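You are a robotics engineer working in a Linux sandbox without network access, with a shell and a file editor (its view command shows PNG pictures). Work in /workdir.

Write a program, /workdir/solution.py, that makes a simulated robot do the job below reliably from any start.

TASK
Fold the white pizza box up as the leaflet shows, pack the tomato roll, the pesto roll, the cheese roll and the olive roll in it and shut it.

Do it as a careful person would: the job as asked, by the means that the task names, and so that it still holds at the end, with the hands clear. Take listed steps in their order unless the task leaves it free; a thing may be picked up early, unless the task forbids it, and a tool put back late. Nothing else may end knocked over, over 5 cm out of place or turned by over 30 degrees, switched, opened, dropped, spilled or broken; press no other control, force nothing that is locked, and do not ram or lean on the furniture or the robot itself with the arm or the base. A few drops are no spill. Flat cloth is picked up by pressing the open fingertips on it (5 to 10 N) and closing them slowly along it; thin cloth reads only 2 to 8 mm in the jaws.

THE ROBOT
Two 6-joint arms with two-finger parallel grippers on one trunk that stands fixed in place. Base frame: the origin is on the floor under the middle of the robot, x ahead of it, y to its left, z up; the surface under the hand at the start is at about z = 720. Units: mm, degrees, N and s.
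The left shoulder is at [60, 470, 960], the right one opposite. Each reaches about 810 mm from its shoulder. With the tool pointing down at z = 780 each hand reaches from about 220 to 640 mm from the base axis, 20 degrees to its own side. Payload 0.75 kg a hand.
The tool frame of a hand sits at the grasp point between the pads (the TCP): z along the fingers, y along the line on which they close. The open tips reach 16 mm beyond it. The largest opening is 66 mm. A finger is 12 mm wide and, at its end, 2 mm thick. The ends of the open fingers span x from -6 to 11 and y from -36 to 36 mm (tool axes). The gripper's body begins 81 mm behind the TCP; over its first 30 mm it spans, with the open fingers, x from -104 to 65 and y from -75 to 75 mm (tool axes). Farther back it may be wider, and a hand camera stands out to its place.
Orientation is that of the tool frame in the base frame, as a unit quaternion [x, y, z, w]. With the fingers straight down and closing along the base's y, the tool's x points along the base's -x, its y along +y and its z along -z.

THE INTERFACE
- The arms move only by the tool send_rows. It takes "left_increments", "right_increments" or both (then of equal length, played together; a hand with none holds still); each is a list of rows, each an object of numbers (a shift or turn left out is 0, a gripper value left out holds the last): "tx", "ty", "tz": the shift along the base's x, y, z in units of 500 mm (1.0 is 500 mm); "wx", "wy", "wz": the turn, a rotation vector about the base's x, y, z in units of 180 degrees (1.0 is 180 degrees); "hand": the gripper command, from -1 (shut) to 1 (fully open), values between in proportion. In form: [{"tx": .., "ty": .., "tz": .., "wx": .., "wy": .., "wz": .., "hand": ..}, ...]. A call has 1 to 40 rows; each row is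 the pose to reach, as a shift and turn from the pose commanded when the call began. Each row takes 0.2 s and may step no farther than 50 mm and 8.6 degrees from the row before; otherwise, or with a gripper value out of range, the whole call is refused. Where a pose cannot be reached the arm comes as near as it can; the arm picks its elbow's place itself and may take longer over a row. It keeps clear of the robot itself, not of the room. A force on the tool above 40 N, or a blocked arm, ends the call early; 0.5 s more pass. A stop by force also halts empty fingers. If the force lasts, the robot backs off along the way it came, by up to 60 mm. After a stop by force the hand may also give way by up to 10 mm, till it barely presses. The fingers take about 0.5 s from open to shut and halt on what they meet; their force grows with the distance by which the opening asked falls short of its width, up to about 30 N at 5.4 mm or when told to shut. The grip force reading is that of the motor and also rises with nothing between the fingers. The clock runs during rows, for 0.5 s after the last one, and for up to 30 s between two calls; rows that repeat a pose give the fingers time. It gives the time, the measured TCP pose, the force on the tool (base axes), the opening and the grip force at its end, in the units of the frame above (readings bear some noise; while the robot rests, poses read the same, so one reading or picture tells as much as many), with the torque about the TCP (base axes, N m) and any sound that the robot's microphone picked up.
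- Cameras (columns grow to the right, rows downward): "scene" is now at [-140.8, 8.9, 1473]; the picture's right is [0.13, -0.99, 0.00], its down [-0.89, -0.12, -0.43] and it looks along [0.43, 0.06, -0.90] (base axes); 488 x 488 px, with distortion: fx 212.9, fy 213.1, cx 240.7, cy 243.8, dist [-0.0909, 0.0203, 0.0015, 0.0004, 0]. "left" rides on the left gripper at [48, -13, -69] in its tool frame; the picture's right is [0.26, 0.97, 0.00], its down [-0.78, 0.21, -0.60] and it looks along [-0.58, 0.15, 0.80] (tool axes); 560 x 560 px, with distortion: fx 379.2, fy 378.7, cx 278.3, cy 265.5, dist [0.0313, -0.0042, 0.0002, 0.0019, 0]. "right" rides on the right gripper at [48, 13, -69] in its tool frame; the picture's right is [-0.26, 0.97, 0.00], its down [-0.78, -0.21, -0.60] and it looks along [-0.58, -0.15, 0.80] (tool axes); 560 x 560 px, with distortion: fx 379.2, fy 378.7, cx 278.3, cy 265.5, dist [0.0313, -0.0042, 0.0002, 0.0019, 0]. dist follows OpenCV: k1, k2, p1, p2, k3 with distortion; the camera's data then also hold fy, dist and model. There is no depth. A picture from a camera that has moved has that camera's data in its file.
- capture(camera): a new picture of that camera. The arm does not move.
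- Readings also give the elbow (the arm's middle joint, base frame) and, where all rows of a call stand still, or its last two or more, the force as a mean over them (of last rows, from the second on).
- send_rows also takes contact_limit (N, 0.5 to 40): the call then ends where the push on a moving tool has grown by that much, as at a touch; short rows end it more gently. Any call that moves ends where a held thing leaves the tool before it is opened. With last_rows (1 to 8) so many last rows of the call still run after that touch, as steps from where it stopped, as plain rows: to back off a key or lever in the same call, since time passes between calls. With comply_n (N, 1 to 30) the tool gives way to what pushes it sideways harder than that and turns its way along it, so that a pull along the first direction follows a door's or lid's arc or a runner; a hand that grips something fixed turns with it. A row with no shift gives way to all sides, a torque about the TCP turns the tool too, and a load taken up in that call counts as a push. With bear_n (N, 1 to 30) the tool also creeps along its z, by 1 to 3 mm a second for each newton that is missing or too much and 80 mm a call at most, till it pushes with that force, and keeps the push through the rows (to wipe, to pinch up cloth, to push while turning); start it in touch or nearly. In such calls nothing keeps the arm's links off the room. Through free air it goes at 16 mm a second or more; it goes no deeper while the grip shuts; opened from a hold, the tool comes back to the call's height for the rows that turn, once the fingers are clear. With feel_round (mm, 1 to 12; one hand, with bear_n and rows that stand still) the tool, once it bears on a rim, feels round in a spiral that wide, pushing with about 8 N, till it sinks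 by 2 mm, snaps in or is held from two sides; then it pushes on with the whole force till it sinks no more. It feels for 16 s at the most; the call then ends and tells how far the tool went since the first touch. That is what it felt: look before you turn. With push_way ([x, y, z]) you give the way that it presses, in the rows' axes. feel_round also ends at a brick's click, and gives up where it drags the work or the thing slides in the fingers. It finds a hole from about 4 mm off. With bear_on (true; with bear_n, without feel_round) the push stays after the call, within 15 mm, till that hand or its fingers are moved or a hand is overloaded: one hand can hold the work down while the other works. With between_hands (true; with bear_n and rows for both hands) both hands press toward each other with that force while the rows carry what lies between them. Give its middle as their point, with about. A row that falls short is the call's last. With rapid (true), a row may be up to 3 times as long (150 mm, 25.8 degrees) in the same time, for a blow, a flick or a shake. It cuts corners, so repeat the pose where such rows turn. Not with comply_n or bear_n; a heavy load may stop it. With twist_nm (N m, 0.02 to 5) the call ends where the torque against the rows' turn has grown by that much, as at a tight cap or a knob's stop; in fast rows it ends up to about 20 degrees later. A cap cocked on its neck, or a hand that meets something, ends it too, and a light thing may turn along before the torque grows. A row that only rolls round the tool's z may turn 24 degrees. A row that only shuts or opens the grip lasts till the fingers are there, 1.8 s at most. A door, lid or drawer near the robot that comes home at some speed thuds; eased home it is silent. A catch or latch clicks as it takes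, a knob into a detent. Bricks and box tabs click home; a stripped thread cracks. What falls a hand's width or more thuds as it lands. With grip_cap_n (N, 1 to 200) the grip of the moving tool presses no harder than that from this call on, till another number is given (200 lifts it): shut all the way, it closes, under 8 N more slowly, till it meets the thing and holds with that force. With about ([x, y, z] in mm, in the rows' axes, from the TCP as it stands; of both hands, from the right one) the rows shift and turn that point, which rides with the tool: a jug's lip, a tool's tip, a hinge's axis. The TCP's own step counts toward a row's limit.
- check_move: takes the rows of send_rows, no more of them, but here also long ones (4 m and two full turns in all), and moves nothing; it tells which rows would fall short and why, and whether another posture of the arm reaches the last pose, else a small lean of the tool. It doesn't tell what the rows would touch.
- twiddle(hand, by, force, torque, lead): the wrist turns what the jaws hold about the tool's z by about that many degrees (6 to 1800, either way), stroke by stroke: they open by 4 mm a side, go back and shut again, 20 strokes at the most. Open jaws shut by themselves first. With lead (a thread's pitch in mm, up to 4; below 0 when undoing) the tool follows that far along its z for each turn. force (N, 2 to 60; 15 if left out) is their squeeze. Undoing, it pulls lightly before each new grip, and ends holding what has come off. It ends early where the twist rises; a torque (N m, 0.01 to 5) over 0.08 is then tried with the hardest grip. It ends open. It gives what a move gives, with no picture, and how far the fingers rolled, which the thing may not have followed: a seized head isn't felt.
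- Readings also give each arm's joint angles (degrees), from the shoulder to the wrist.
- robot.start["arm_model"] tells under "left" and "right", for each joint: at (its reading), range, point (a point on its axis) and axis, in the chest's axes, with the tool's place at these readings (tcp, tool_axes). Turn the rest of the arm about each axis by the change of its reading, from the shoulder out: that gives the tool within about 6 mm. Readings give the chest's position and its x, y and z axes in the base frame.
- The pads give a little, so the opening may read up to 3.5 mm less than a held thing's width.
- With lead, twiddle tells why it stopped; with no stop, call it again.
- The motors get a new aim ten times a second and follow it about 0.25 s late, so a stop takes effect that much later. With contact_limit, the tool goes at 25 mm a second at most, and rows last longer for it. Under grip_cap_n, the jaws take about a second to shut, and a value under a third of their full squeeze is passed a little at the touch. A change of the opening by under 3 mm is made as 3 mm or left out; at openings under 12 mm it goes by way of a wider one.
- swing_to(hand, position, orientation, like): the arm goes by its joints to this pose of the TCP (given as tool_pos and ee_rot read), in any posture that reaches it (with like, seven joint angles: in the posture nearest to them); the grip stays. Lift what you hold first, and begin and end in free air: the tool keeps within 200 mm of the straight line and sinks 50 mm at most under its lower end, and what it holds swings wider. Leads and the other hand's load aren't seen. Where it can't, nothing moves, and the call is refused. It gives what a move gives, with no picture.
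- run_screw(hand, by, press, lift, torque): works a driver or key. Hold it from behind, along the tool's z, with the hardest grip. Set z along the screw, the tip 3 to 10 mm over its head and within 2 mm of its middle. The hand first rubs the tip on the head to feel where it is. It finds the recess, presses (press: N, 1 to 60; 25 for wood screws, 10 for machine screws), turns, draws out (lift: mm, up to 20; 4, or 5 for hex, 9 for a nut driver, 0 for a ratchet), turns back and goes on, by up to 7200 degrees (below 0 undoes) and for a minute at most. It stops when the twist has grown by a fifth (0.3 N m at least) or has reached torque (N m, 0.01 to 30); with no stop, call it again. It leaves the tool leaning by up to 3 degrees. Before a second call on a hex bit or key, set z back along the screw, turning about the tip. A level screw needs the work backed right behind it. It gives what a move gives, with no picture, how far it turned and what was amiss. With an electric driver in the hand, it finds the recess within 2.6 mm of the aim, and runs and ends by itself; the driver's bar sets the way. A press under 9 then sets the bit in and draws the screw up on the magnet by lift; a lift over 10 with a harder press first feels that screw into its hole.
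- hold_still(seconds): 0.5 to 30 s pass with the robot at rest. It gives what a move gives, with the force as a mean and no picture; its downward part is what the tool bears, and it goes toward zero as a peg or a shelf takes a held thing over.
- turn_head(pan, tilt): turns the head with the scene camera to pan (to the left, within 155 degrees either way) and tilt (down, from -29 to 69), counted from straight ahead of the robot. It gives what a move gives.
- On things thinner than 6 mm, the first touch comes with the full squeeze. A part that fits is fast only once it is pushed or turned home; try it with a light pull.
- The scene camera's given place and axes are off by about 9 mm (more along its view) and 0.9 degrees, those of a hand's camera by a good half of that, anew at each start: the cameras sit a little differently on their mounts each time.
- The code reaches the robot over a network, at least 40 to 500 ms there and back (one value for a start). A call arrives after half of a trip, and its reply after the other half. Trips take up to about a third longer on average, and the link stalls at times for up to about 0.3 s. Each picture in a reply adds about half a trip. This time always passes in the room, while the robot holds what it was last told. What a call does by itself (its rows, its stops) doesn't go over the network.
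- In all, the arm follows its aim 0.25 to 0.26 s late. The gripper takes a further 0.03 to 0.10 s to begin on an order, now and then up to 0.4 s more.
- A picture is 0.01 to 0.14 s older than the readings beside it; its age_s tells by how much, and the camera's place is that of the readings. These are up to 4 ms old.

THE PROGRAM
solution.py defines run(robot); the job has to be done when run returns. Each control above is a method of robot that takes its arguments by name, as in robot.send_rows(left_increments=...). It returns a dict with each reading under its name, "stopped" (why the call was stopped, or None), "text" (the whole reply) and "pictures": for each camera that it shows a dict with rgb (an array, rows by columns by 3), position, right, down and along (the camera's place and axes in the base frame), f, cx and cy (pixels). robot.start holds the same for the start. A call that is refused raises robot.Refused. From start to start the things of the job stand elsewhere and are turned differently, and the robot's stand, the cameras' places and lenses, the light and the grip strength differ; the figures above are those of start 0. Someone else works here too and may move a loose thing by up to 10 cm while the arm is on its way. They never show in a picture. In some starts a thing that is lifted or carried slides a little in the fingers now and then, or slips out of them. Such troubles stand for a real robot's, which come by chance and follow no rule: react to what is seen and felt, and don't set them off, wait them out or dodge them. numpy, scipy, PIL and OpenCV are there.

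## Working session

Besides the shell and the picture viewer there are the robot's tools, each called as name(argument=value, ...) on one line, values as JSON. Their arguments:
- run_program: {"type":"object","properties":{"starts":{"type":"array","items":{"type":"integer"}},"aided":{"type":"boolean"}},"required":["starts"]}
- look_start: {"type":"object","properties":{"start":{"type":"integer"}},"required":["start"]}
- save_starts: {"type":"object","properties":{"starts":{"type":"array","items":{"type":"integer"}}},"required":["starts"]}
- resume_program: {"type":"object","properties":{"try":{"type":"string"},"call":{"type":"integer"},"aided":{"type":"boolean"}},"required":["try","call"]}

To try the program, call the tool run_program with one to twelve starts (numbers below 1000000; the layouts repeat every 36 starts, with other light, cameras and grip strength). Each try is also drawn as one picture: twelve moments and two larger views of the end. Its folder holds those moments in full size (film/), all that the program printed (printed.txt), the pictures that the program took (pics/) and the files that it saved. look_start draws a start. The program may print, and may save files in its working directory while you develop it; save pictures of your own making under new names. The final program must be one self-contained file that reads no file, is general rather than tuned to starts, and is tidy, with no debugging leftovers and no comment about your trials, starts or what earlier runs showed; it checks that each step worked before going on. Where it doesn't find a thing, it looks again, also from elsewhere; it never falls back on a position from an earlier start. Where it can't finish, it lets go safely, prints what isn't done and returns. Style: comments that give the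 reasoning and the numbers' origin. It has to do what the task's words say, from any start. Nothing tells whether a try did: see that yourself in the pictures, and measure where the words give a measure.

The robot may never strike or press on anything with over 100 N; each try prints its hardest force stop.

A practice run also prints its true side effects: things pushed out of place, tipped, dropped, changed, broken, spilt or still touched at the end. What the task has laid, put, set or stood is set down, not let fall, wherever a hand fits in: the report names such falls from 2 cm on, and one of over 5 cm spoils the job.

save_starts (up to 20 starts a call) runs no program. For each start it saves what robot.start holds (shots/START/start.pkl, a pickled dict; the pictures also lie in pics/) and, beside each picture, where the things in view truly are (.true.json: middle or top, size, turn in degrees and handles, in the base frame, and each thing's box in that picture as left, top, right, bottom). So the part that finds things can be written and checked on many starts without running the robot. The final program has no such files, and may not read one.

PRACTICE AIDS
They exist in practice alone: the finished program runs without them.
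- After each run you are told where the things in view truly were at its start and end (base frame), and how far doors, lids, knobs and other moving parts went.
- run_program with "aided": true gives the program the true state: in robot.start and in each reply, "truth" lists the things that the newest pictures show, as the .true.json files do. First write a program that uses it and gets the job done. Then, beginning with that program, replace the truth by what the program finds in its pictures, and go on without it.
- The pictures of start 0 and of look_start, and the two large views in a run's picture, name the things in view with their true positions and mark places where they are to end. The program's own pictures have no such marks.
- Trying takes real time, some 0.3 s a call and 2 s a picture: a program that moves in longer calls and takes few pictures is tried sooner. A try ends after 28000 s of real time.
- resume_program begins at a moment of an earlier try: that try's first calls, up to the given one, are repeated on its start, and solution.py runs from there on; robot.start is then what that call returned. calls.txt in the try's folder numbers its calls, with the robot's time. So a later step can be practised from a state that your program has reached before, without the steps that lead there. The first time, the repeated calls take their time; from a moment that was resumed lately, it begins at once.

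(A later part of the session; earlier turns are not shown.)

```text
truly, at the start (base frame, mm): white pizza box middle [455.0, 323.0, 721.0], turned 21.0 degrees; tomato roll middle [405.0, -11.0, 742.0], turned 38.0 degrees; white pizza box inside top [454.0, 325.0, 723.0], turned 21.0 degrees; pesto roll middle [334.0, -67.0, 742.0], turned 118.0 degrees; cheese roll middle [464.0, -86.0, 742.0], turned -162.0 degrees; olive roll middle [394.0, -142.0, 742.0], turned -82.0 degrees; serving board middle [399.0, -76.0, 726.0], turned 38.0 degrees; white pizza box back wall middle [412.0, 435.0, 721.0], turned to -0.0 degrees (shut 90.0, open 0.0); white pizza box right side middle [571.0, 367.0, 721.0], turned to 0.0 degrees (shut 90.0, open 0.0); white pizza box right back ear middle [529.0, 479.0, 721.0], turned to 0.0 degrees (shut 90.0, open 0.0); white pizza box left side middle [338.0, 279.0, 721.0], turned to 0.0 degrees (shut 90.0, open 0.0); white pizza box front wall middle [497.0, 211.0, 721.0], turned to -0.0 degrees (shut 90.0, open 0.0); white pizza box left back ear middle [296.0, 390.0, 721.0], turned to 0.0 degrees (shut 90.0, open 0.0); white pizza box wall top middle [507.0, 184.0, 721.0], turned to -0.0 degrees (shut 90.0, open 0.0); white pizza box right front ear middle [614.0, 255.0, 721.0], turned to -0.0 degrees (shut 90.0, open 0.0); white pizza box left front ear middle [381.0, 167.0, 721.0], turned to -0.0 degrees (shut 90.0, open 0.0)
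truly, at the end (base frame, mm): white pizza box left back ear middle [351.0, 282.0, 747.0], turned to 89.5 degrees (shut 90.0, open 0.0); white pizza box back wall middle [422.0, 285.0, 747.0], turned to 87.5 degrees (shut 90.0, open 0.0); white pizza box lid middle [421.0, 197.0, 774.0], turned to 91.8 degrees (shut 90.0, open 0.0); white pizza box left lid wing middle [325.0, 195.0, 754.0], turned to 88.0 degrees (shut 90.0, open 0.0); white pizza box left side middle [321.0, 192.0, 747.0], turned to 89.6 degrees (shut 90.0, open 0.0); white pizza box right lid wing middle [516.0, 192.0, 754.0], turned to 88.0 degrees (shut 90.0, open 0.0); white pizza box right side middle [520.0, 188.0, 747.0], turned to 89.6 degrees (shut 90.0, open 0.0); white pizza box wall top middle [419.0, 99.0, 773.0], turned to 89.4 degrees (shut 90.0, open 0.0)
truly, parts that move: white pizza box back wall turns from 90 (shut) to 0 (open) degrees: -0 at the start, -0.3 to 90.5 on the way, 87.5 at the end; white pizza box right side turns from 90 (shut) to 0 (open) degrees: 0 at the start, 0 to 146.7 on the way, 89.6 at the end; white pizza box right back ear turns from 90 (shut) to 0 (open) degrees: 0 at the start, -25.7 to 156 on the way, 89.5 at the end; white pizza box left side turns from 90 (shut) to 0 (open) degrees: 0 at the start, 0 to 145.7 on the way, 89.6 at the end; white pizza box front wall turns from 90 (shut) to 0 (open) degrees: -0 at the start, -1.4 to 91 on the way, 89.4 at the end; white pizza box left back ear turns from 90 (shut) to 0 (open) degrees: 0 at the start, -23.1 to 154.9 on the way, 89.5 at the end; white pizza box wall top turns from 90 (shut) to 0 (open) degrees: -0 at the start, -0.2 to 97.8 on the way, 89.4 at the end; white pizza box right front ear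 turns from 90 (shut) to 0 (open) degrees: -0 at the start, -25.3 to 149.7 on the way, 89.6 at the end
END [420.0, 190.0] y-1 WT89 BW88 L92 FS90 FWG88 FBE90 NS90 NWG88 NBE90

start 239: the program ran to its end; ended at 1573 s after 724 calls; force stops 4, the hardest at 46 N; side effects: roll board was pushed out of place; roll olive was dropped, not set down; roll tomato was dropped, not set down; tomato roll was let fall 5 cm into its place; olive roll was let fall 5 cm into its place; picture: runs/121_start239/film.png
truly, at the start (base frame, mm): white pizza box middle [414.0, 229.0, 721.0], turned 32.0 degrees; tomato roll middle [415.0, -228.0, 742.0], turned -124.0 degrees; white pizza box inside top [413.0, 231.0, 723.0], turned 32.0 degrees; pesto roll middle [466.0, -154.0, 742.0], turned -44.0 degrees; cheese roll middle [336.0, -174.0, 742.0], turned 36.0 degrees; olive roll middle [386.0, -100.0, 742.0], turned 116.0 degrees; serving board middle [401.0, -164.0, 726.0], turned -124.0 degrees; white pizza box left side middle [309.0, 163.0, 721.0], turned to 0.0 degrees (shut 90.0, open 0.0); white pizza box left front ear middle [372.0, 62.0, 721.0], turned to -0.0 degrees (shut 90.0, open 0.0); white pizza box left back ear middle [246.0, 265.0, 721.0], turned to 0.0 degrees (shut 90.0, open 0.0); white pizza box front wall middle [478.0, 128.0, 721.0], turned to -0.0 degrees (shut 90.0, open 0.0); white pizza box wall top middle [493.0, 103.0, 721.0], turned to -0.0 degrees (shut 90.0, open 0.0); white pizza box back wall middle [351.0, 331.0, 721.0], turned to -0.0 degrees (shut 90.0, open 0.0); white pizza box inner wall middle [508.0, 79.0, 721.0], turned to -0.0 degrees (shut 90.0, open 0.0); white pizza box right side middle [520.0,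 295.0, 721.0], turned to 0.0 degrees (shut 90.0, open 0.0); white pizza box right front ear middle [583.0, 193.0, 721.0], turned to -0.0 degrees (shut 90.0, open 0.0)
truly, at the end (base frame, mm): white pizza box middle [429.0, -10.0, 721.0], turned -8.0 degrees; tomato roll middle [464.0, -194.0, 730.0], turned 91.0 degrees; white pizza box inside top [429.0, -8.0, 723.0], turned -8.0 degrees; pesto roll middle [477.0, 27.0, 733.0], turned -72.0 degrees; cheese roll middle [391.0, 36.0, 733.0], turned -22.0 degrees; olive roll middle [454.0, -33.0, 733.0], turned 180.0 degrees; white pizza box lid flap middle [436.0, 38.0, 946.0], turned to 14.4 degrees (shut 90.0, open 0.0); white pizza box left lid wing middle [344.0, 75.0, 842.0], turned to 84.9 degrees (shut 90.0, open 0.0); white pizza box left front ear middle [347.0, -90.0, 747.0], turned to 89.6 degrees (shut 90.0, open 0.0); white pizza box wall top middle [417.0, -100.0, 773.0], turned to 89.2 degrees (shut 90.0, open 0.0); white pizza box left side middle [331.0, 4.0, 747.0], turned to 89.2 degrees (shut 90.0, open 0.0); white pizza box lid middle [442.0, 82.0, 846.0], turned to 57.4 degrees (shut 90.0, open 0.0); white pizza box inner wall middle [417.0, -96.0, 748.0], turned to 90.0 degrees (shut 90.0, open 0.0); white pizza box front wall middle [416.0, -103.0, 747.0], turned to 89.4 degrees (shut 90.0, open 0.0); white pizza box left back ear middle [371.0, 89.0, 747.0], turned to 91.9 degrees (shut 90.0, open 0.0); white pizza box right lid wing middle [534.0, 49.0, 842.0], turned to 85.8 degrees (shut 90.0, open 0.0)
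truly, parts that move: white pizza box left side turns from 90 (shut) to 0 (open) degrees: 0 at the start, 0 to 147.3 on the way, 89.2 at the end; white pizza box left front ear turns from 90 (shut) to 0 (open) degrees: -0 at the start, -27.3 to 154.9 on the way, 89.6 at the end; white pizza box left back ear turns from 90 (shut) to 0 (open) degrees: 0 at the start, -27.7 to 155 on the way, 91.9 at the end; white pizza box front wall turns from 90 (shut) to 0 (open) degrees: -0 at the start, -0.5 to 90.6 on the way, 89.4 at the end; white pizza box wall top turns from 90 (shut) to 0 (open) degrees: -0 at the start, -0.9 to 97.6 on the way, 89.2 at the end; white pizza box back wall turns from 90 (shut) to 0 (open) degrees: -0 at the start, -1 to 90.5 on the way, 53.6 at the end; white pizza box inner wall turns from 90 (shut) to 0 (open) degrees: -0 at the start, -0 to 109.3 on the way, 90 at the end; white pizza box right side turns from 90 (shut) to 0 (open) degrees: 0 at the start, 0 to 142.8 on the way, 89.2 at the end
FAILED pack only 2 of the rolls are in the box

FAILED 724 GiveUp('the lid does not stay shut') ['shut:1891'] [429.0, -10.0] y-8 FW89 WT89 IW90 L57 LF14 FWG86 NS89 NWG85 NFE90 NBE92

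start 241: the program ran to its end; ended at 1255 s after 628 calls; force stops 2, the hardest at 46 N; side effects: roll board was pushed out of place; roll tomato was dropped, not set down; tomato roll was let fall 5 cm into its place; picture: runs/121_start241/film.png
truly, at the start (base frame, mm): white pizza box middle [400.0, 237.0, 721.0], turned 20.0 degrees; tomato roll middle [508.0, -46.0, 742.0], turned 10.0 degrees; white pizza box inside top [399.0, 238.0, 723.0], turned 20.0 degrees; pesto roll middle [419.0, -62.0, 742.0], turned 90.0 degrees; cheese roll middle [525.0, -140.0, 742.0], turned 170.0 degrees; olive roll middle [437.0, -156.0, 742.0], turned -110.0 degrees; serving board middle [472.0, -101.0, 726.0], turned 10.0 degrees; white pizza box right side middle [517.0, 280.0, 721.0], turned to 0.0 degrees (shut 90.0, open 0.0); white pizza box front wall middle [441.0, 124.0, 721.0], turned to -0.0 degrees (shut 90.0, open 0.0); white pizza box back wall middle [358.0, 349.0, 721.0], turned to -0.0 degrees (shut 90.0, open 0.0); white pizza box left front ear middle [324.0, 81.0, 721.0], turned to -0.0 degrees (shut 90.0, open 0.0); white pizza box left side middle [283.0, 194.0, 721.0], turned to 0.0 degrees (shut 90.0, open 0.0); white pizza box wall top middle [451.0, 97.0, 721.0], turned to -0.0 degrees (shut 90.0, open 0.0); white pizza box right front ear middle [558.0, 167.0, 721.0], turned to -0.0 degrees (shut 90.0, open 0.0); white pizza box right back ear middle [475.0, 392.0, 721.0], turned to 0.0 degrees (shut 90.0, open 0.0); white pizza box inner wall middle [461.0, 71.0, 721.0], turned to -0.0 degrees (shut 90.0, open 0.0)
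truly, at the end (base frame, mm): white pizza box middle [412.0, 116.0, 721.0], turned -3.0 degrees; tomato roll middle [450.0, 101.0, 733.0], turned -66.0 degrees; white pizza box inside top [412.0, 118.0, 723.0], turned -3.0 degrees; pesto roll middle [350.0, -238.0, 742.0], turned 91.0 degrees; cheese roll middle [456.0, -316.0, 742.0], turned 171.0 degrees; olive roll middle [367.0, -332.0, 742.0], turned -109.0 degrees; white pizza box left lid wing middle [327.0, 308.0, 826.0], turned to 87.3 degrees (shut 90.0, open 0.0); white pizza box left back ear middle [346.0, 210.0, 747.0], turned to 90.0 degrees (shut 90.0, open 0.0); white pizza box lid middle [423.0, 315.0, 810.0], turned to 22.4 degrees (shut 90.0, open 0.0); white pizza box lid flap middle [426.0, 362.0, 894.0], turned to 76.0 degrees (shut 90.0, open 0.0); white pizza box left side middle [313.0, 121.0, 747.0], turned to 89.2 degrees (shut 90.0, open 0.0); white pizza box back wall middle [419.0, 233.0, 733.0], turned to 25.7 degrees (shut 90.0, open 0.0); white pizza box right lid wing middle [518.0, 297.0, 826.0], turned to 87.7 degrees (shut 90.0, open 0.0); white pizza box right back ear middle [488.0, 202.0, 747.0], turned to 90.0 degrees (shut 90.0, open 0.0); white pizza box wall top middle [407.0, 25.0, 773.0], turned to 88.9 degrees (shut 90.0, open 0.0); white pizza box inner wall middle [407.0, 29.0, 748.0], turned to 90.3 degrees (shut 90.0, open 0.0)
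truly, parts that move: white pizza box right side turns from 90 (shut) to 0 (open) degrees: 0 at the start, 0 to 148.5 on the way, 89.4 at the end; white pizza box front wall turns from 90 (shut) to 0 (open) degrees: -0 at the start, -1.6 to 90.7 on the way, 89.4 at the end; white pizza box back wall turns from 90 (shut) to 0 (open) degrees: -0 at the start, -0.6 to 90.5 on the way, 25.7 at the end; white pizza box left front ear turns from 90 (shut) to 0 (open) degrees: -0 at the start, -19.2 to 153.9 on the way, 89.6 at the end; white pizza box left side turns from 90 (shut) to 0 (open) degrees: 0 at the start, 0 to 144.4 on the way, 89.2 at the end; white pizza box wall top turns from 90 (shut) to 0 (open) degrees: -0 at the start, -0.1 to 97.5 on the way, 88.9 at the end; white pizza box right front ear turns from 90 (shut) to 0 (open) degrees: -0 at the start, -29.8 to 148.4 on the way, 89.6 at the end; white pizza box right back ear turns from 90 (shut) to 0 (open) degrees: 0 at the start, -30.3 to 153.3 on the way, 90 at the end
FAILED pack only 1 of the rolls are in the box

FAILED 628 GiveUp('the box does not slide') ['put_board_back:1898', 'slide:1195'] [412.0, 116.0] y-3 WT89 BW26 L22 LF76 FWG88 FBE90 NS89 NWG87 NFE90 NBE90

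start 243: the program ran to its end; ended at 1583 s after 732 calls; force stops 3, the hardest at 48 N; side effects: roll olive was dropped, not set down; roll tomato was dropped, not set down; tomato roll was let fall 6 cm into its place; picture: runs/121_start243/film.png
truly, at the start (base frame, mm): white pizza box middle [410.0, 193.0, 721.0], turned -12.0 degrees; tomato roll middle [335.0, -79.0, 742.0], turned 93.0 degrees; white pizza box inside top [410.0, 195.0, 723.0], turned -12.0 degrees; pesto roll middle [339.0, -169.0, 742.0], turned 173.0 degrees; cheese roll middle [431.0, -75.0, 742.0], turned -107.0 degrees; olive roll middle [435.0, -165.0, 742.0], turned -27.0 degrees; white pizza box left side middle [288.0, 218.0, 721.0], turned to 0.0 degrees (shut 90.0, open 0.0); white pizza box back wall middle [434.0, 310.0, 721.0], turned to -0.0 degrees (shut 90.0, open 0.0); white pizza box front wall middle [385.0, 76.0, 721.0], turned to -0.0 degrees (shut 90.0, open 0.0); white pizza box left back ear middle [312.0, 335.0, 721.0], turned to 0.0 degrees (shut 90.0, open 0.0); serving board middle [385.0, -122.0, 726.0], turned 93.0 degrees; white pizza box left front ear middle [263.0, 101.0, 721.0], turned to -0.0 degrees (shut 90.0, open 0.0); white pizza box wall top middle [380.0, 47.0, 721.0], turned to -0.0 degrees (shut 90.0, open 0.0); white pizza box right side middle [532.0, 168.0, 721.0], turned to 0.0 degrees (shut 90.0, open 0.0); white pizza box inner wall middle [374.0, 20.0, 721.0], turned to -0.0 degrees (shut 90.0, open 0.0); white pizza box right back ear middle [556.0, 285.0, 721.0], turned to 0.0 degrees (shut 90.0, open 0.0)
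truly, at the end (base frame, mm): white pizza box middle [420.0, 119.0, 721.0], turned 0.0 degrees; olive roll middle [505.0, -80.0, 745.0], turned -104.0 degrees; white pizza box back wall middle [421.0, 214.0, 747.0], turned to 87.6 degrees (shut 90.0, open 0.0); white pizza box lid middle [420.0, 126.0, 769.0], turned to 94.5 degrees (shut 90.0, open 0.0); white pizza box left lid wing middle [325.0, 124.0, 749.0], turned to 88.0 degrees (shut 90.0, open 0.0); serving board middle [391.0, -137.0, 726.0], turned 94.0 degrees; white pizza box left side middle [321.0, 120.0, 747.0], turned to 89.6 degrees (shut 90.0, open 0.0)
truly, parts that move: white pizza box left side turns from 90 (shut) to 0 (open) degrees: 0 at the start, 0 to 147.9 on the way, 89.6 at the end; white pizza box back wall turns from 90 (shut) to 0 (open) degrees: -0 at the start, -0.9 to 90.5 on the way, 87.6 at the end; white pizza box front wall turns from 90 (shut) to 0 (open) degrees: -0 at the start, -1.7 to 90.5 on the way, 89.4 at the end; white pizza box left back ear turns from 90 (shut) to 0 (open) degrees: 0 at the start, -27.8 to 155.5 on the way, 89.5 at the end; white pizza box left front ear turns from 90 (shut) to 0 (open) degrees: -0 at the start, -27.8 to 153.3 on the way, 89.6 at the end; white pizza box wall top turns from 90 (shut) to 0 (open) degrees: -0 at the start, -0.1 to 97.5 on the way, 87.7 at the end; white pizza box right side turns from 90 (shut) to 0 (open) degrees: 0 at the start, 0 to 151.5 on the way, 89.9 at the end; white pizza box inner wall turns from 90 (shut) to 0 (open) degrees: -0 at the start, -0 to 109.9 on the way, 91.5 at the end
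FAILED pack only 3 of the rolls are in the box
END [420.0, 119.0] y0 BW88 L94 FBE90 NS90 NWG88 NBE90

start 244: the program ran to its end; ended at 1493 s after 783 calls; force stops 3, the hardest at 47 N; side effects: roll board was pushed out of place; roll olive was dropped, not set down; roll tomato was dropped, not set down; tomato roll was let fall 5 cm into its place; olive roll was let fall 5 cm into its place; picture: runs/121_start244/film.png
truly, at the start (base frame, mm): white pizza box middle [398.0, 267.0, 721.0], turned 23.0 degrees; tomato roll middle [419.0, -70.0, 742.0], turned 50.0 degrees; white pizza box inside top [397.0, 269.0, 723.0], turned 23.0 degrees; pesto roll middle [361.0, -139.0, 742.0], turned 130.0 degrees; cheese roll middle [493.0, -132.0, 742.0], turned -150.0 degrees; olive roll middle [435.0, -201.0, 742.0], turned -70.0 degrees; serving board middle [427.0, -135.0, 726.0], turned 50.0 degrees; white pizza box left side middle [283.0, 219.0, 721.0], turned to 0.0 degrees (shut 90.0, open 0.0); white pizza box front wall middle [444.0, 157.0, 721.0], turned to -0.0 degrees (shut 90.0, open 0.0); white pizza box left front ear middle [330.0, 108.0, 721.0], turned to -0.0 degrees (shut 90.0, open 0.0); white pizza box wall top middle [455.0, 130.0, 721.0], turned to -0.0 degrees (shut 90.0, open 0.0); white pizza box inner wall middle [467.0, 104.0, 721.0], turned to -0.0 degrees (shut 90.0, open 0.0); white pizza box back wall middle [351.0, 378.0, 721.0], turned to -0.0 degrees (shut 90.0, open 0.0); white pizza box left back ear middle [236.0, 329.0, 721.0], turned to 0.0 degrees (shut 90.0, open 0.0); white pizza box right side middle [512.0, 316.0, 721.0], turned to 0.0 degrees (shut 90.0, open 0.0); white pizza box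 right front ear middle [559.0, 205.0, 721.0], turned to -0.0 degrees (shut 90.0, open 0.0)
truly, at the end (base frame, mm): white pizza box middle [428.0, -58.0, 721.0], turned -3.0 degrees; tomato roll middle [440.0, -181.0, 730.0], turned -92.0 degrees; white pizza box inside top [428.0, -57.0, 723.0], turned -3.0 degrees; pesto roll middle [474.0, -13.0, 733.0], turned 89.0 degrees; cheese roll middle [393.0, -8.0, 733.0], turned -88.0 degrees; olive roll middle [492.0, -185.0, 730.0], turned -121.0 degrees; white pizza box lid flap middle [431.0, -6.0, 946.0], turned to 27.0 degrees (shut 90.0, open 0.0); white pizza box left lid wing middle [336.0, 22.0, 844.0], turned to 85.8 degrees (shut 90.0, open 0.0); white pizza box lid middle [433.0, 38.0, 847.0], turned to 55.6 degrees (shut 90.0, open 0.0); white pizza box left side middle [329.0, -53.0, 747.0], turned to 89.4 degrees (shut 90.0, open 0.0); white pizza box back wall middle [434.0, 51.0, 742.0], turned to 53.1 degrees (shut 90.0, open 0.0); white pizza box wall top middle [423.0, -149.0, 772.0], turned to 91.1 degrees (shut 90.0, open 0.0); serving board middle [395.0, -301.0, 726.0], turned 50.0 degrees; white pizza box inner wall middle [424.0, -146.0, 747.0], turned to 88.1 degrees (shut 90.0, open 0.0); white pizza box front wall middle [423.0, -153.0, 747.0], turned to 89.4 degrees (shut 90.0, open 0.0); white pizza box right side middle [527.0, -64.0, 747.0], turned to 89.5 degrees (shut 90.0, open 0.0)
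truly, parts that move: white pizza box left side turns from 90 (shut) to 0 (open) degrees: 0 at the start, 0 to 141.9 on the way, 89.4 at the end; white pizza box front wall turns from 90 (shut) to 0 (open) degrees: -0 at the start, -2.3 to 90.8 on the way, 89.4 at the end; white pizza box left front ear turns from 90 (shut) to 0 (open) degrees: -0 at the start, -12.6 to 155.5 on the way, 89.6 at the end; white pizza box wall top turns from 90 (shut) to 0 (open) degrees: -0 at the start, -0.1 to 97.8 on the way, 91.1 at the end; white pizza box inner wall turns from 90 (shut) to 0 (open) degrees: -0 at the start, -0 to 107.2 on the way, 88.1 at the end; white pizza box back wall turns from 90 (shut) to 0 (open) degrees: -0 at the start, -0.4 to 90.5 on the way, 53.1 at the end; white pizza box left back ear turns from 90 (shut) to 0 (open) degrees: 0 at the start, -12.8 to 157.8 on the way, 93 at the end; white pizza box right side turns from 90 (shut) to 0 (open) degrees: 0 at the start, 0 to 148.3 on the way, 89.5 at the end
FAILED pack only 2 of the rolls are in the box

FAILED 783 GiveUp('the lid does not stay shut') ['shut:1891'] [428.0, -58.0] y-3 WT91 BW53 L56 LF27 FWG86 NS89 NWG86 NFE90 NBE93

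start 245: the program ran to its end; ended at 1420 s after 739 calls; force stops 0; side effects: roll tomato was dropped, not set down; tomato roll was let fall 6 cm into its place; picture: runs/121_start245/film.png
truly, at the start (base frame, mm): white pizza box middle [485.0, 336.0, 721.0], turned -21.0 degrees; tomato roll middle [574.0, -86.0, 742.0], turned -32.0 degrees; white pizza box inside top [486.0, 337.0, 723.0], turned -21.0 degrees; pesto roll middle [498.0, -38.0, 742.0], turned 48.0 degrees; cheese roll middle [524.0, -167.0, 742.0], turned 128.0 degrees; olive roll middle [447.0, -120.0, 742.0], turned -152.0 degrees; serving board middle [511.0, -103.0, 726.0], turned -32.0 degrees; white pizza box left front ear middle [326.0, 269.0, 721.0], turned to -0.0 degrees (shut 90.0, open 0.0); white pizza box front wall middle [442.0, 224.0, 721.0], turned to -0.0 degrees (shut 90.0, open 0.0); white pizza box wall top middle [431.0, 197.0, 721.0], turned to -0.0 degrees (shut 90.0, open 0.0); white pizza box inner wall middle [421.0, 171.0, 721.0], turned to -0.0 degrees (shut 90.0, open 0.0); white pizza box left side middle [369.0, 381.0, 721.0], turned to 0.0 degrees (shut 90.0, open 0.0); white pizza box right front ear middle [558.0, 179.0, 721.0], turned to -0.0 degrees (shut 90.0, open 0.0); white pizza box left back ear middle [412.0, 492.0, 721.0], turned to 0.0 degrees (shut 90.0, open 0.0); white pizza box right side middle [601.0, 290.0, 721.0], turned to 0.0 degrees (shut 90.0, open 0.0); white pizza box back wall middle [528.0, 447.0, 721.0], turned to -0.0 degrees (shut 90.0, open 0.0)
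truly, at the end (base frame, mm): white pizza box middle [418.0, 167.0, 721.0], turned -1.0 degrees; white pizza box back wall middle [419.0, 262.0, 747.0], turned to 87.6 degrees (shut 90.0, open 0.0); white pizza box lid middle [418.0, 174.0, 769.0], turned to 94.5 degrees (shut 90.0, open 0.0); white pizza box left lid wing middle [323.0, 173.0, 749.0], turned to 88.5 degrees (shut 90.0, open 0.0); white pizza box left side middle [319.0, 169.0, 747.0], turned to 90.5 degrees (shut 90.0, open 0.0); white pizza box right lid wing middle [513.0, 170.0, 749.0], turned to 88.0 degrees (shut 90.0, open 0.0); white pizza box right side middle [517.0, 166.0, 747.0], turned to 89.8 degrees (shut 90.0, open 0.0)
truly, parts that move: white pizza box left front ear turns from 90 (shut) to 0 (open) degrees: -0 at the start, -17.6 to 155.1 on the way, 89.6 at the end; white pizza box front wall turns from 90 (shut) to 0 (open) degrees: -0 at the start, -2.2 to 90.5 on the way, 89.4 at the end; white pizza box wall top turns from 90 (shut) to 0 (open) degrees: -0 at the start, -0.1 to 97.7 on the way, 88.7 at the end; white pizza box inner wall turns from 90 (shut) to 0 (open) degrees: -0 at the start, -0 to 109.7 on the way, 90.5 at the end; white pizza box left side turns from 90 (shut) to 0 (open) degrees: 0 at the start, 0 to 143.9 on the way, 90.5 at the end; white pizza box right front ear turns from 90 (shut) to 0 (open) degrees: -0 at the start, -27.8 to 149.8 on the way, 89.6 at the end; white pizza box left back ear turns from 90 (shut) to 0 (open) degrees: 0 at the start, -17.9 to 155.6 on the way, 89.5 at the end; white pizza box right side turns from 90 (shut) to 0 (open) degrees: 0 at the start, 0 to 148 on the way, 89.8 at the end
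END [418.0, 167.0] y-1 BW88 L94 FS90 FWG88 FBE90 NS90 NWG88 NBE90

start 247: the program ran to its end; ended at 1400 s after 721 calls; force stops 1, the hardest at 43 N; side effects: roll tomato was dropped, not set down; roll olive was dropped, not set down; tomato roll was let fall 6 cm into its place; picture: runs/121_start247/film.png
truly, at the start (base frame, mm): white pizza box middle [459.0, 252.0, 721.0], turned -14.0 degrees; tomato roll middle [436.0, -236.0, 742.0], turned -136.0 degrees; white pizza box inside top [460.0, 254.0, 723.0], turned -14.0 degrees; pesto roll middle [500.0, -173.0, 742.0], turned -56.0 degrees; cheese roll middle [369.0, -167.0, 742.0], turned 24.0 degrees; olive roll middle [434.0, -104.0, 742.0], turned 104.0 degrees; white pizza box left front ear middle [309.0, 167.0, 721.0], turned to -0.0 degrees (shut 90.0, open 0.0); serving board middle [435.0, -170.0, 726.0], turned -136.0 degrees; white pizza box wall top middle [422.0, 108.0, 721.0], turned to -0.0 degrees (shut 90.0, open 0.0); white pizza box inner wall middle [415.0, 81.0, 721.0], turned to -0.0 degrees (shut 90.0, open 0.0); white pizza box front wall middle [430.0, 136.0, 721.0], turned to -0.0 degrees (shut 90.0, open 0.0); white pizza box left side middle [339.0, 283.0, 721.0], turned to 0.0 degrees (shut 90.0, open 0.0); white pizza box right front ear middle [550.0, 105.0, 721.0], turned to -0.0 degrees (shut 90.0, open 0.0); white pizza box right side middle [580.0, 221.0, 721.0], turned to 0.0 degrees (shut 90.0, open 0.0); white pizza box left back ear middle [369.0, 398.0, 721.0], turned to 0.0 degrees (shut 90.0, open 0.0); white pizza box back wall middle [489.0, 368.0, 721.0], turned to -0.0 degrees (shut 90.0, open 0.0)
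truly, at the end (base frame, mm): olive roll middle [349.0, -94.0, 730.0], turned 27.0 degrees; white pizza box left back ear middle [353.0, 199.0, 747.0], turned to 89.5 degrees (shut 90.0, open 0.0); white pizza box back wall middle [423.0, 202.0, 747.0], turned to 87.6 degrees (shut 90.0, open 0.0); serving board middle [437.0, -183.0, 726.0], turned -137.0 degrees; white pizza box lid middle [422.0, 114.0, 769.0], turned to 94.5 degrees (shut 90.0, open 0.0); white pizza box left lid wing middle [327.0, 113.0, 749.0], turned to 88.0 degrees (shut 90.0, open 0.0)
truly, parts that move: white pizza box left front ear turns from 90 (shut) to 0 (open) degrees: -0 at the start, -16.7 to 154.5 on the way, 89.6 at the end; white pizza box wall top turns from 90 (shut) to 0 (open) degrees: -0 at the start, -0.1 to 97.4 on the way, 87.5 at the end; white pizza box inner wall turns from 90 (shut) to 0 (open) degrees: -0 at the start, -0 to 109.5 on the way, 91.7 at the end; white pizza box front wall turns from 90 (shut) to 0 (open) degrees: -0 at the start, -2.1 to 90.5 on the way, 89.4 at the end; white pizza box left side turns from 90 (shut) to 0 (open) degrees: 0 at the start, 0 to 143.5 on the way, 89.6 at the end; white pizza box right front ear turns from 90 (shut) to 0 (open) degrees: -0 at the start, -61.9 to 154.9 on the way, 89.6 at the end; white pizza box right side turns from 90 (shut) to 0 (open) degrees: 0 at the start, 0 to 157.4 on the way, 90 at the end; white pizza box left back ear turns from 90 (shut) to 0 (open) degrees: 0 at the start, -17 to 155.1 on the way, 89.5 at the end
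FAILED pack only 3 of the rolls are in the box
END [422.0, 107.0] y-1 BW88 L94 FBE90 NWG88 NBE90

start 250: the program ran to its end; ended at 1387 s after 669 calls; force stops 1, the hardest at 40 N; side effects: roll tomato was dropped, not set down; roll olive was dropped, not set down; tomato roll was let fall 6 cm into its place; picture: runs/121_start250/film.png
truly, at the start (base frame, mm): white pizza box middle [529.0, 293.0, 721.0], turned 11.0 degrees; tomato roll middle [447.0, -93.0, 742.0], turned 135.0 degrees; white pizza box inside top [529.0, 294.0, 723.0], turned 11.0 degrees; pesto roll middle [511.0, -157.0, 742.0], turned -145.0 degrees; cheese roll middle [516.0, -26.0, 742.0], turned -65.0 degrees; olive roll middle [579.0, -90.0, 742.0], turned 15.0 degrees; white pizza box left side middle [407.0, 268.0, 721.0], turned to 0.0 degrees (shut 90.0, open 0.0); white pizza box left front ear middle [431.0, 150.0, 721.0], turned to -0.0 degrees (shut 90.0, open 0.0); white pizza box left back ear middle [384.0, 385.0, 721.0], turned to 0.0 degrees (shut 90.0, open 0.0); white pizza box front wall middle [553.0, 175.0, 721.0], turned to -0.0 degrees (shut 90.0, open 0.0); white pizza box wall top middle [559.0, 147.0, 721.0], turned to -0.0 degrees (shut 90.0, open 0.0); serving board middle [513.0, -91.0, 726.0], turned 135.0 degrees; white pizza box inner wall middle [565.0, 119.0, 721.0], turned to -0.0 degrees (shut 90.0, open 0.0); white pizza box back wall middle [505.0, 410.0, 721.0], turned to -0.0 degrees (shut 90.0, open 0.0); white pizza box left lid wing middle [370.0, 503.0, 721.0], turned to 0.0 degrees (shut 90.0, open 0.0); white pizza box right side middle [651.0, 318.0, 721.0], turned to 0.0 degrees (shut 90.0, open 0.0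)
truly, at the end (base frame, mm): olive roll middle [623.0, -28.0, 730.0], turned 149.0 degrees; white pizza box left back ear middle [372.0, 276.0, 747.0], turned to 89.6 degrees (shut 90.0, open 0.0); white pizza box back wall middle [442.0, 277.0, 747.0], turned to 87.6 degrees (shut 90.0, open 0.0); white pizza box lid middle [438.0, 189.0, 769.0], turned to 94.5 degrees (shut 90.0, open 0.0); white pizza box left lid wing middle [343.0, 191.0, 749.0], turned to 88.0 degrees (shut 90.0, open 0.0); white pizza box left side middle [339.0, 187.0, 747.0], turned to 89.6 degrees (shut 90.0, open 0.0); white pizza box right lid wing middle [533.0, 182.0, 749.0], turned to 88.0 degrees (shut 90.0, open 0.0); white pizza box right side middle [537.0, 177.0, 747.0], turned to 89.6 degrees (shut 90.0, open 0.0)
truly, parts that move: white pizza box left side turns from 90 (shut) to 0 (open) degrees: 0 at the start, 0 to 145.6 on the way, 89.6 at the end; white pizza box left front ear turns from 90 (shut) to 0 (open) degrees: -0 at the start, -22.2 to 153.5 on the way, 89.6 at the end; white pizza box left back ear turns from 90 (shut) to 0 (open) degrees: 0 at the start, -22.6 to 158.3 on the way, 89.6 at the end; white pizza box front wall turns from 90 (shut) to 0 (open) degrees: -0 at the start, -2.9 to 90.5 on the way, 89.4 at the end; white pizza box wall top turns from 90 (shut) to 0 (open) degrees: -0 at the start, -0.1 to 97.8 on the way, 88.4 at the end; white pizza box inner wall turns from 90 (shut) to 0 (open) degrees: -0 at the start, -0 to 110.4 on the way, 90.8 at the end; white pizza box back wall turns from 90 (shut) to 0 (open) degrees: -0 at the start, -0.7 to 90.5 on the way, 87.6 at the end; white pizza box left lid wing turns from 90 (shut) to 0 (open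) degrees: 0 at the start, 0 to 150.5 on the way, 88 at the end
FAILED pack only 2 of the rolls are in the box
END [438.0, 182.0] y-3 BW88 L94 FS90 FWG88 FBE90 NS90 NWG88 NBE90

start 251: the program ran to its end; ended at 1625 s after 784 calls; force stops 1, the hardest at 42 N; side effects: roll tomato was dropped, not set down; tomato roll was let fall 6 cm into its place; olive roll was let fall 4 cm into its place; picture: runs/121_start251/film.png
truly, at the start (base frame, mm): white pizza box middle [417.0, 110.0, 721.0], turned 4.0 degrees; tomato roll middle [301.0, -289.0, 742.0], turned 177.0 degrees; white pizza box inside top [417.0, 111.0, 723.0], turned 4.0 degrees; pesto roll middle [390.0, -294.0, 742.0], turned -103.0 degrees; cheese roll middle [306.0, -193.0, 742.0], turned -23.0 degrees; olive roll middle [396.0, -198.0, 742.0], turned 57.0 degrees; serving board middle [348.0, -243.0, 726.0], turned 177.0 degrees; white pizza box left side middle [293.0, 100.0, 721.0], turned to 0.0 degrees (shut 90.0, open 0.0); white pizza box left front ear middle [302.0, -19.0, 721.0], turned to -0.0 degrees (shut 90.0, open 0.0); white pizza box front wall middle [426.0, -10.0, 721.0], turned to -0.0 degrees (shut 90.0, open 0.0); white pizza box left back ear middle [284.0, 219.0, 721.0], turned to 0.0 degrees (shut 90.0, open 0.0); white pizza box back wall middle [409.0, 229.0, 721.0], turned to -0.0 degrees (shut 90.0, open 0.0); white pizza box wall top middle [428.0, -39.0, 721.0], turned to -0.0 degrees (shut 90.0, open 0.0); teal gym shorts middle [659.0, -324.0, 754.0], its own corners (two of the hem, then the upper outer ends) [[613.0, -314.0, 721.0], [622.0, -443.0, 721.0], [726.0, -442.0, 725.0], [752.0, -294.0, 722.0]], the middle of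 its top edge [679.0, -400.0, 721.0], 18% lying open; white pizza box inner wall middle [430.0, -67.0, 721.0], turned to -0.0 degrees (shut 90.0, open 0.0); white pizza box right side middle [542.0, 119.0, 721.0], turned to 0.0 degrees (shut 90.0, open 0.0)
truly, at the end (base frame, mm): white pizza box middle [425.0, 10.0, 721.0], turned -1.0 degrees; tomato roll middle [417.0, -135.0, 730.0], turned -151.0 degrees; white pizza box inside top [425.0, 12.0, 723.0], turned -1.0 degrees; pesto roll middle [466.0, 54.0, 733.0], turned -134.0 degrees; cheese roll middle [387.0, 53.0, 733.0], turned -78.0 degrees; olive roll middle [493.0, -140.0, 730.0], turned 9.0 degrees; serving board middle [386.0, -261.0, 726.0], turned 176.0 degrees; white pizza box lid flap middle [426.0, 110.0, 942.0], turned to 75.4 degrees (shut 90.0, open 0.0); white pizza box lid middle [426.0, 134.0, 849.0], turned to 43.2 degrees (shut 90.0, open 0.0); white pizza box left lid wing middle [331.0, 115.0, 852.0], turned to 87.6 degrees (shut 90.0, open 0.0); teal gym shorts middle [659.0, -324.0, 754.0], its own corners (two of the hem, then the upper outer ends) [[613.0, -314.0, 721.0], [622.0, -443.0, 721.0], [726.0, -442.0, 725.0], [752.0, -294.0, 722.0]], the middle of its top edge [679.0, -400.0, 721.0], 18% lying open; white pizza box right lid wing middle [521.0, 113.0, 852.0], turned to 87.9 degrees (shut 90.0, open 0.0)
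truly, parts that move: white pizza box left side turns from 90 (shut) to 0 (open) degrees: 0 at the start, 0 to 143.3 on the way, 89.2 at the end; white pizza box left front ear turns from 90 (shut) to 0 (open) degrees: -0 at the start, -16 to 154.5 on the way, 89.6 at the end; white pizza box front wall turns from 90 (shut) to 0 (open) degrees: -0 at the start, -1.9 to 91.3 on the way, 89.4 at the end; white pizza box left back ear turns from 90 (shut) to 0 (open) degrees: 0 at the start, -16.3 to 154.5 on the way, 90 at the end; white pizza box back wall turns from 90 (shut) to 0 (open) degrees: -0 at the start, -0.7 to 90.5 on the way, 49.7 at the end; white pizza box wall top turns from 90 (shut) to 0 (open) degrees: -0 at the start, -0.1 to 97.4 on the way, 87.8 at the end; white pizza box inner wall turns from 90 (shut) to 0 (open) degrees: -0 at the start, -0 to 109.3 on the way, 91.3 at the end; white pizza box right side turns from 90 (shut) to 0 (open) degrees: 0 at the start, 0 to 148 on the way, 89.7 at the end
FAILED pack only 2 of the rolls are in the box

FAILED 784 GiveUp('the box is not to be seen') ['shut:1879', 'slide:1194', 'g:1951', 'look:1091', 'g:1951', 'survey_box:1007'] [425.0, 10.0] y-1 L43 LF75 FWG88 NWG88
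```

```bash
cd /workdir && ls && wc -l src/* && cat dev/mk && cat dev/xf.py
```

```text
__pycache__
dev
pics
runs
shots
solution.py
src
start0
tab.py
v
  478 src/a_arm.py
  358 src/b_see.py
   65 src/c_food.py
  409 src/d_bench.py
  608 src/e_job.py
 1918 total
#!/bin/bash
# mk [last step|-] [run call] : dev build ; mk final
cd /workdir
if [ "$1" = final ]; then cat src/*.py > solution.py; python3 -m py_compile solution.py; exit; fi
cat src/*.py dev/rig.py > solution.py
[ -n "$X" ] && cat dev/$X.py >> solution.py
[ -z "$1" -o "$1" = - ] && echo "LAST=None" >> solution.py || echo "LAST='$1'" >> solution.py
[ -z "$2" ] && echo "RESUME=None" >> solution.py || echo "RESUME=('$2',$3)" >> solution.py
python3 -m py_compile solution.py
import builtins
def print(*a,**k):
    with open('log.txt','a') as f: builtins.print(*a,**k,file=f)
    if a and isinstance(a[0],str) and ('FAILED' in a[0] or a[0]=='END'): builtins.print(*a,**k)
_go=Rig.go; F=dict(lid=0,calls=0,drops=0,seed=None,press=0)
def go(self,arm,*poses,**kw):
    who=sys._getframe(1).f_code.co_name
    if F['seed'] is None: F['seed']=np.random.default_rng(int(abs(self.robot.start['left_tool_pos'][0])*10)); F['var']=int(F['seed'].integers(4))
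    if who=='move_roll' and kw.get('mm')==20:
        F['drops']+=1
        if F['drops'] in (1,4):
            v=F['seed'].uniform(-122,-60); vs=[((p-place(self.box.spot,[0,0,0]))@rz(self.box.spot[2]))[1] for p in (arm.goal[0],poses[0][0])]
            way=line(arm.goal,poses[0],2,7); _go(self,arm,way[int(len(way)*min(.999,(v-vs[0])/(vs[1]-vs[0])))],**kw)
            self.grip(arm,62,3.5); self.wait(2); self.grip(arm,0,3.5,rest=6); self.shoot(arm)
            print(f'\nDROP {self.robot.n} v={v:.0f}',[(k[:3],t['centre'],t.get('tilt')) for k,t in self.robot.now.items() if k.endswith('roll')]); return self.robot.last
    if who=='close_lid':
        if arm is self.left: F['lid']+=1; F['calls']=0
        else:
            F['calls']+=1
            if F['lid']==1 and F['calls']=={0:1,1:3,2:4}.get(F['var']): print('\nABORT',F['var'],self.robot.n); raise Astray
            if F['lid']==1 and F['var']==3 and F['calls']==3: print('\nUNGUIDED',self.robot.n); return self.robot.last
    return _go(self,arm,*poses,**kw)
Rig.go=go
_play=Rig.play
def play(self,paths,**kw):
    if sys._getframe(1).f_code.co_name=='lower' and F['lid']==1 and F['var']==3: paths={self.left:paths[self.left]}
    return _play(self,paths,**kw)
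Rig.play=play
_pack=Job.pack
def pack(self):
    try: _pack(self)
    except GiveUp as e: print('FAILED pack',e)
Job.pack=pack
```

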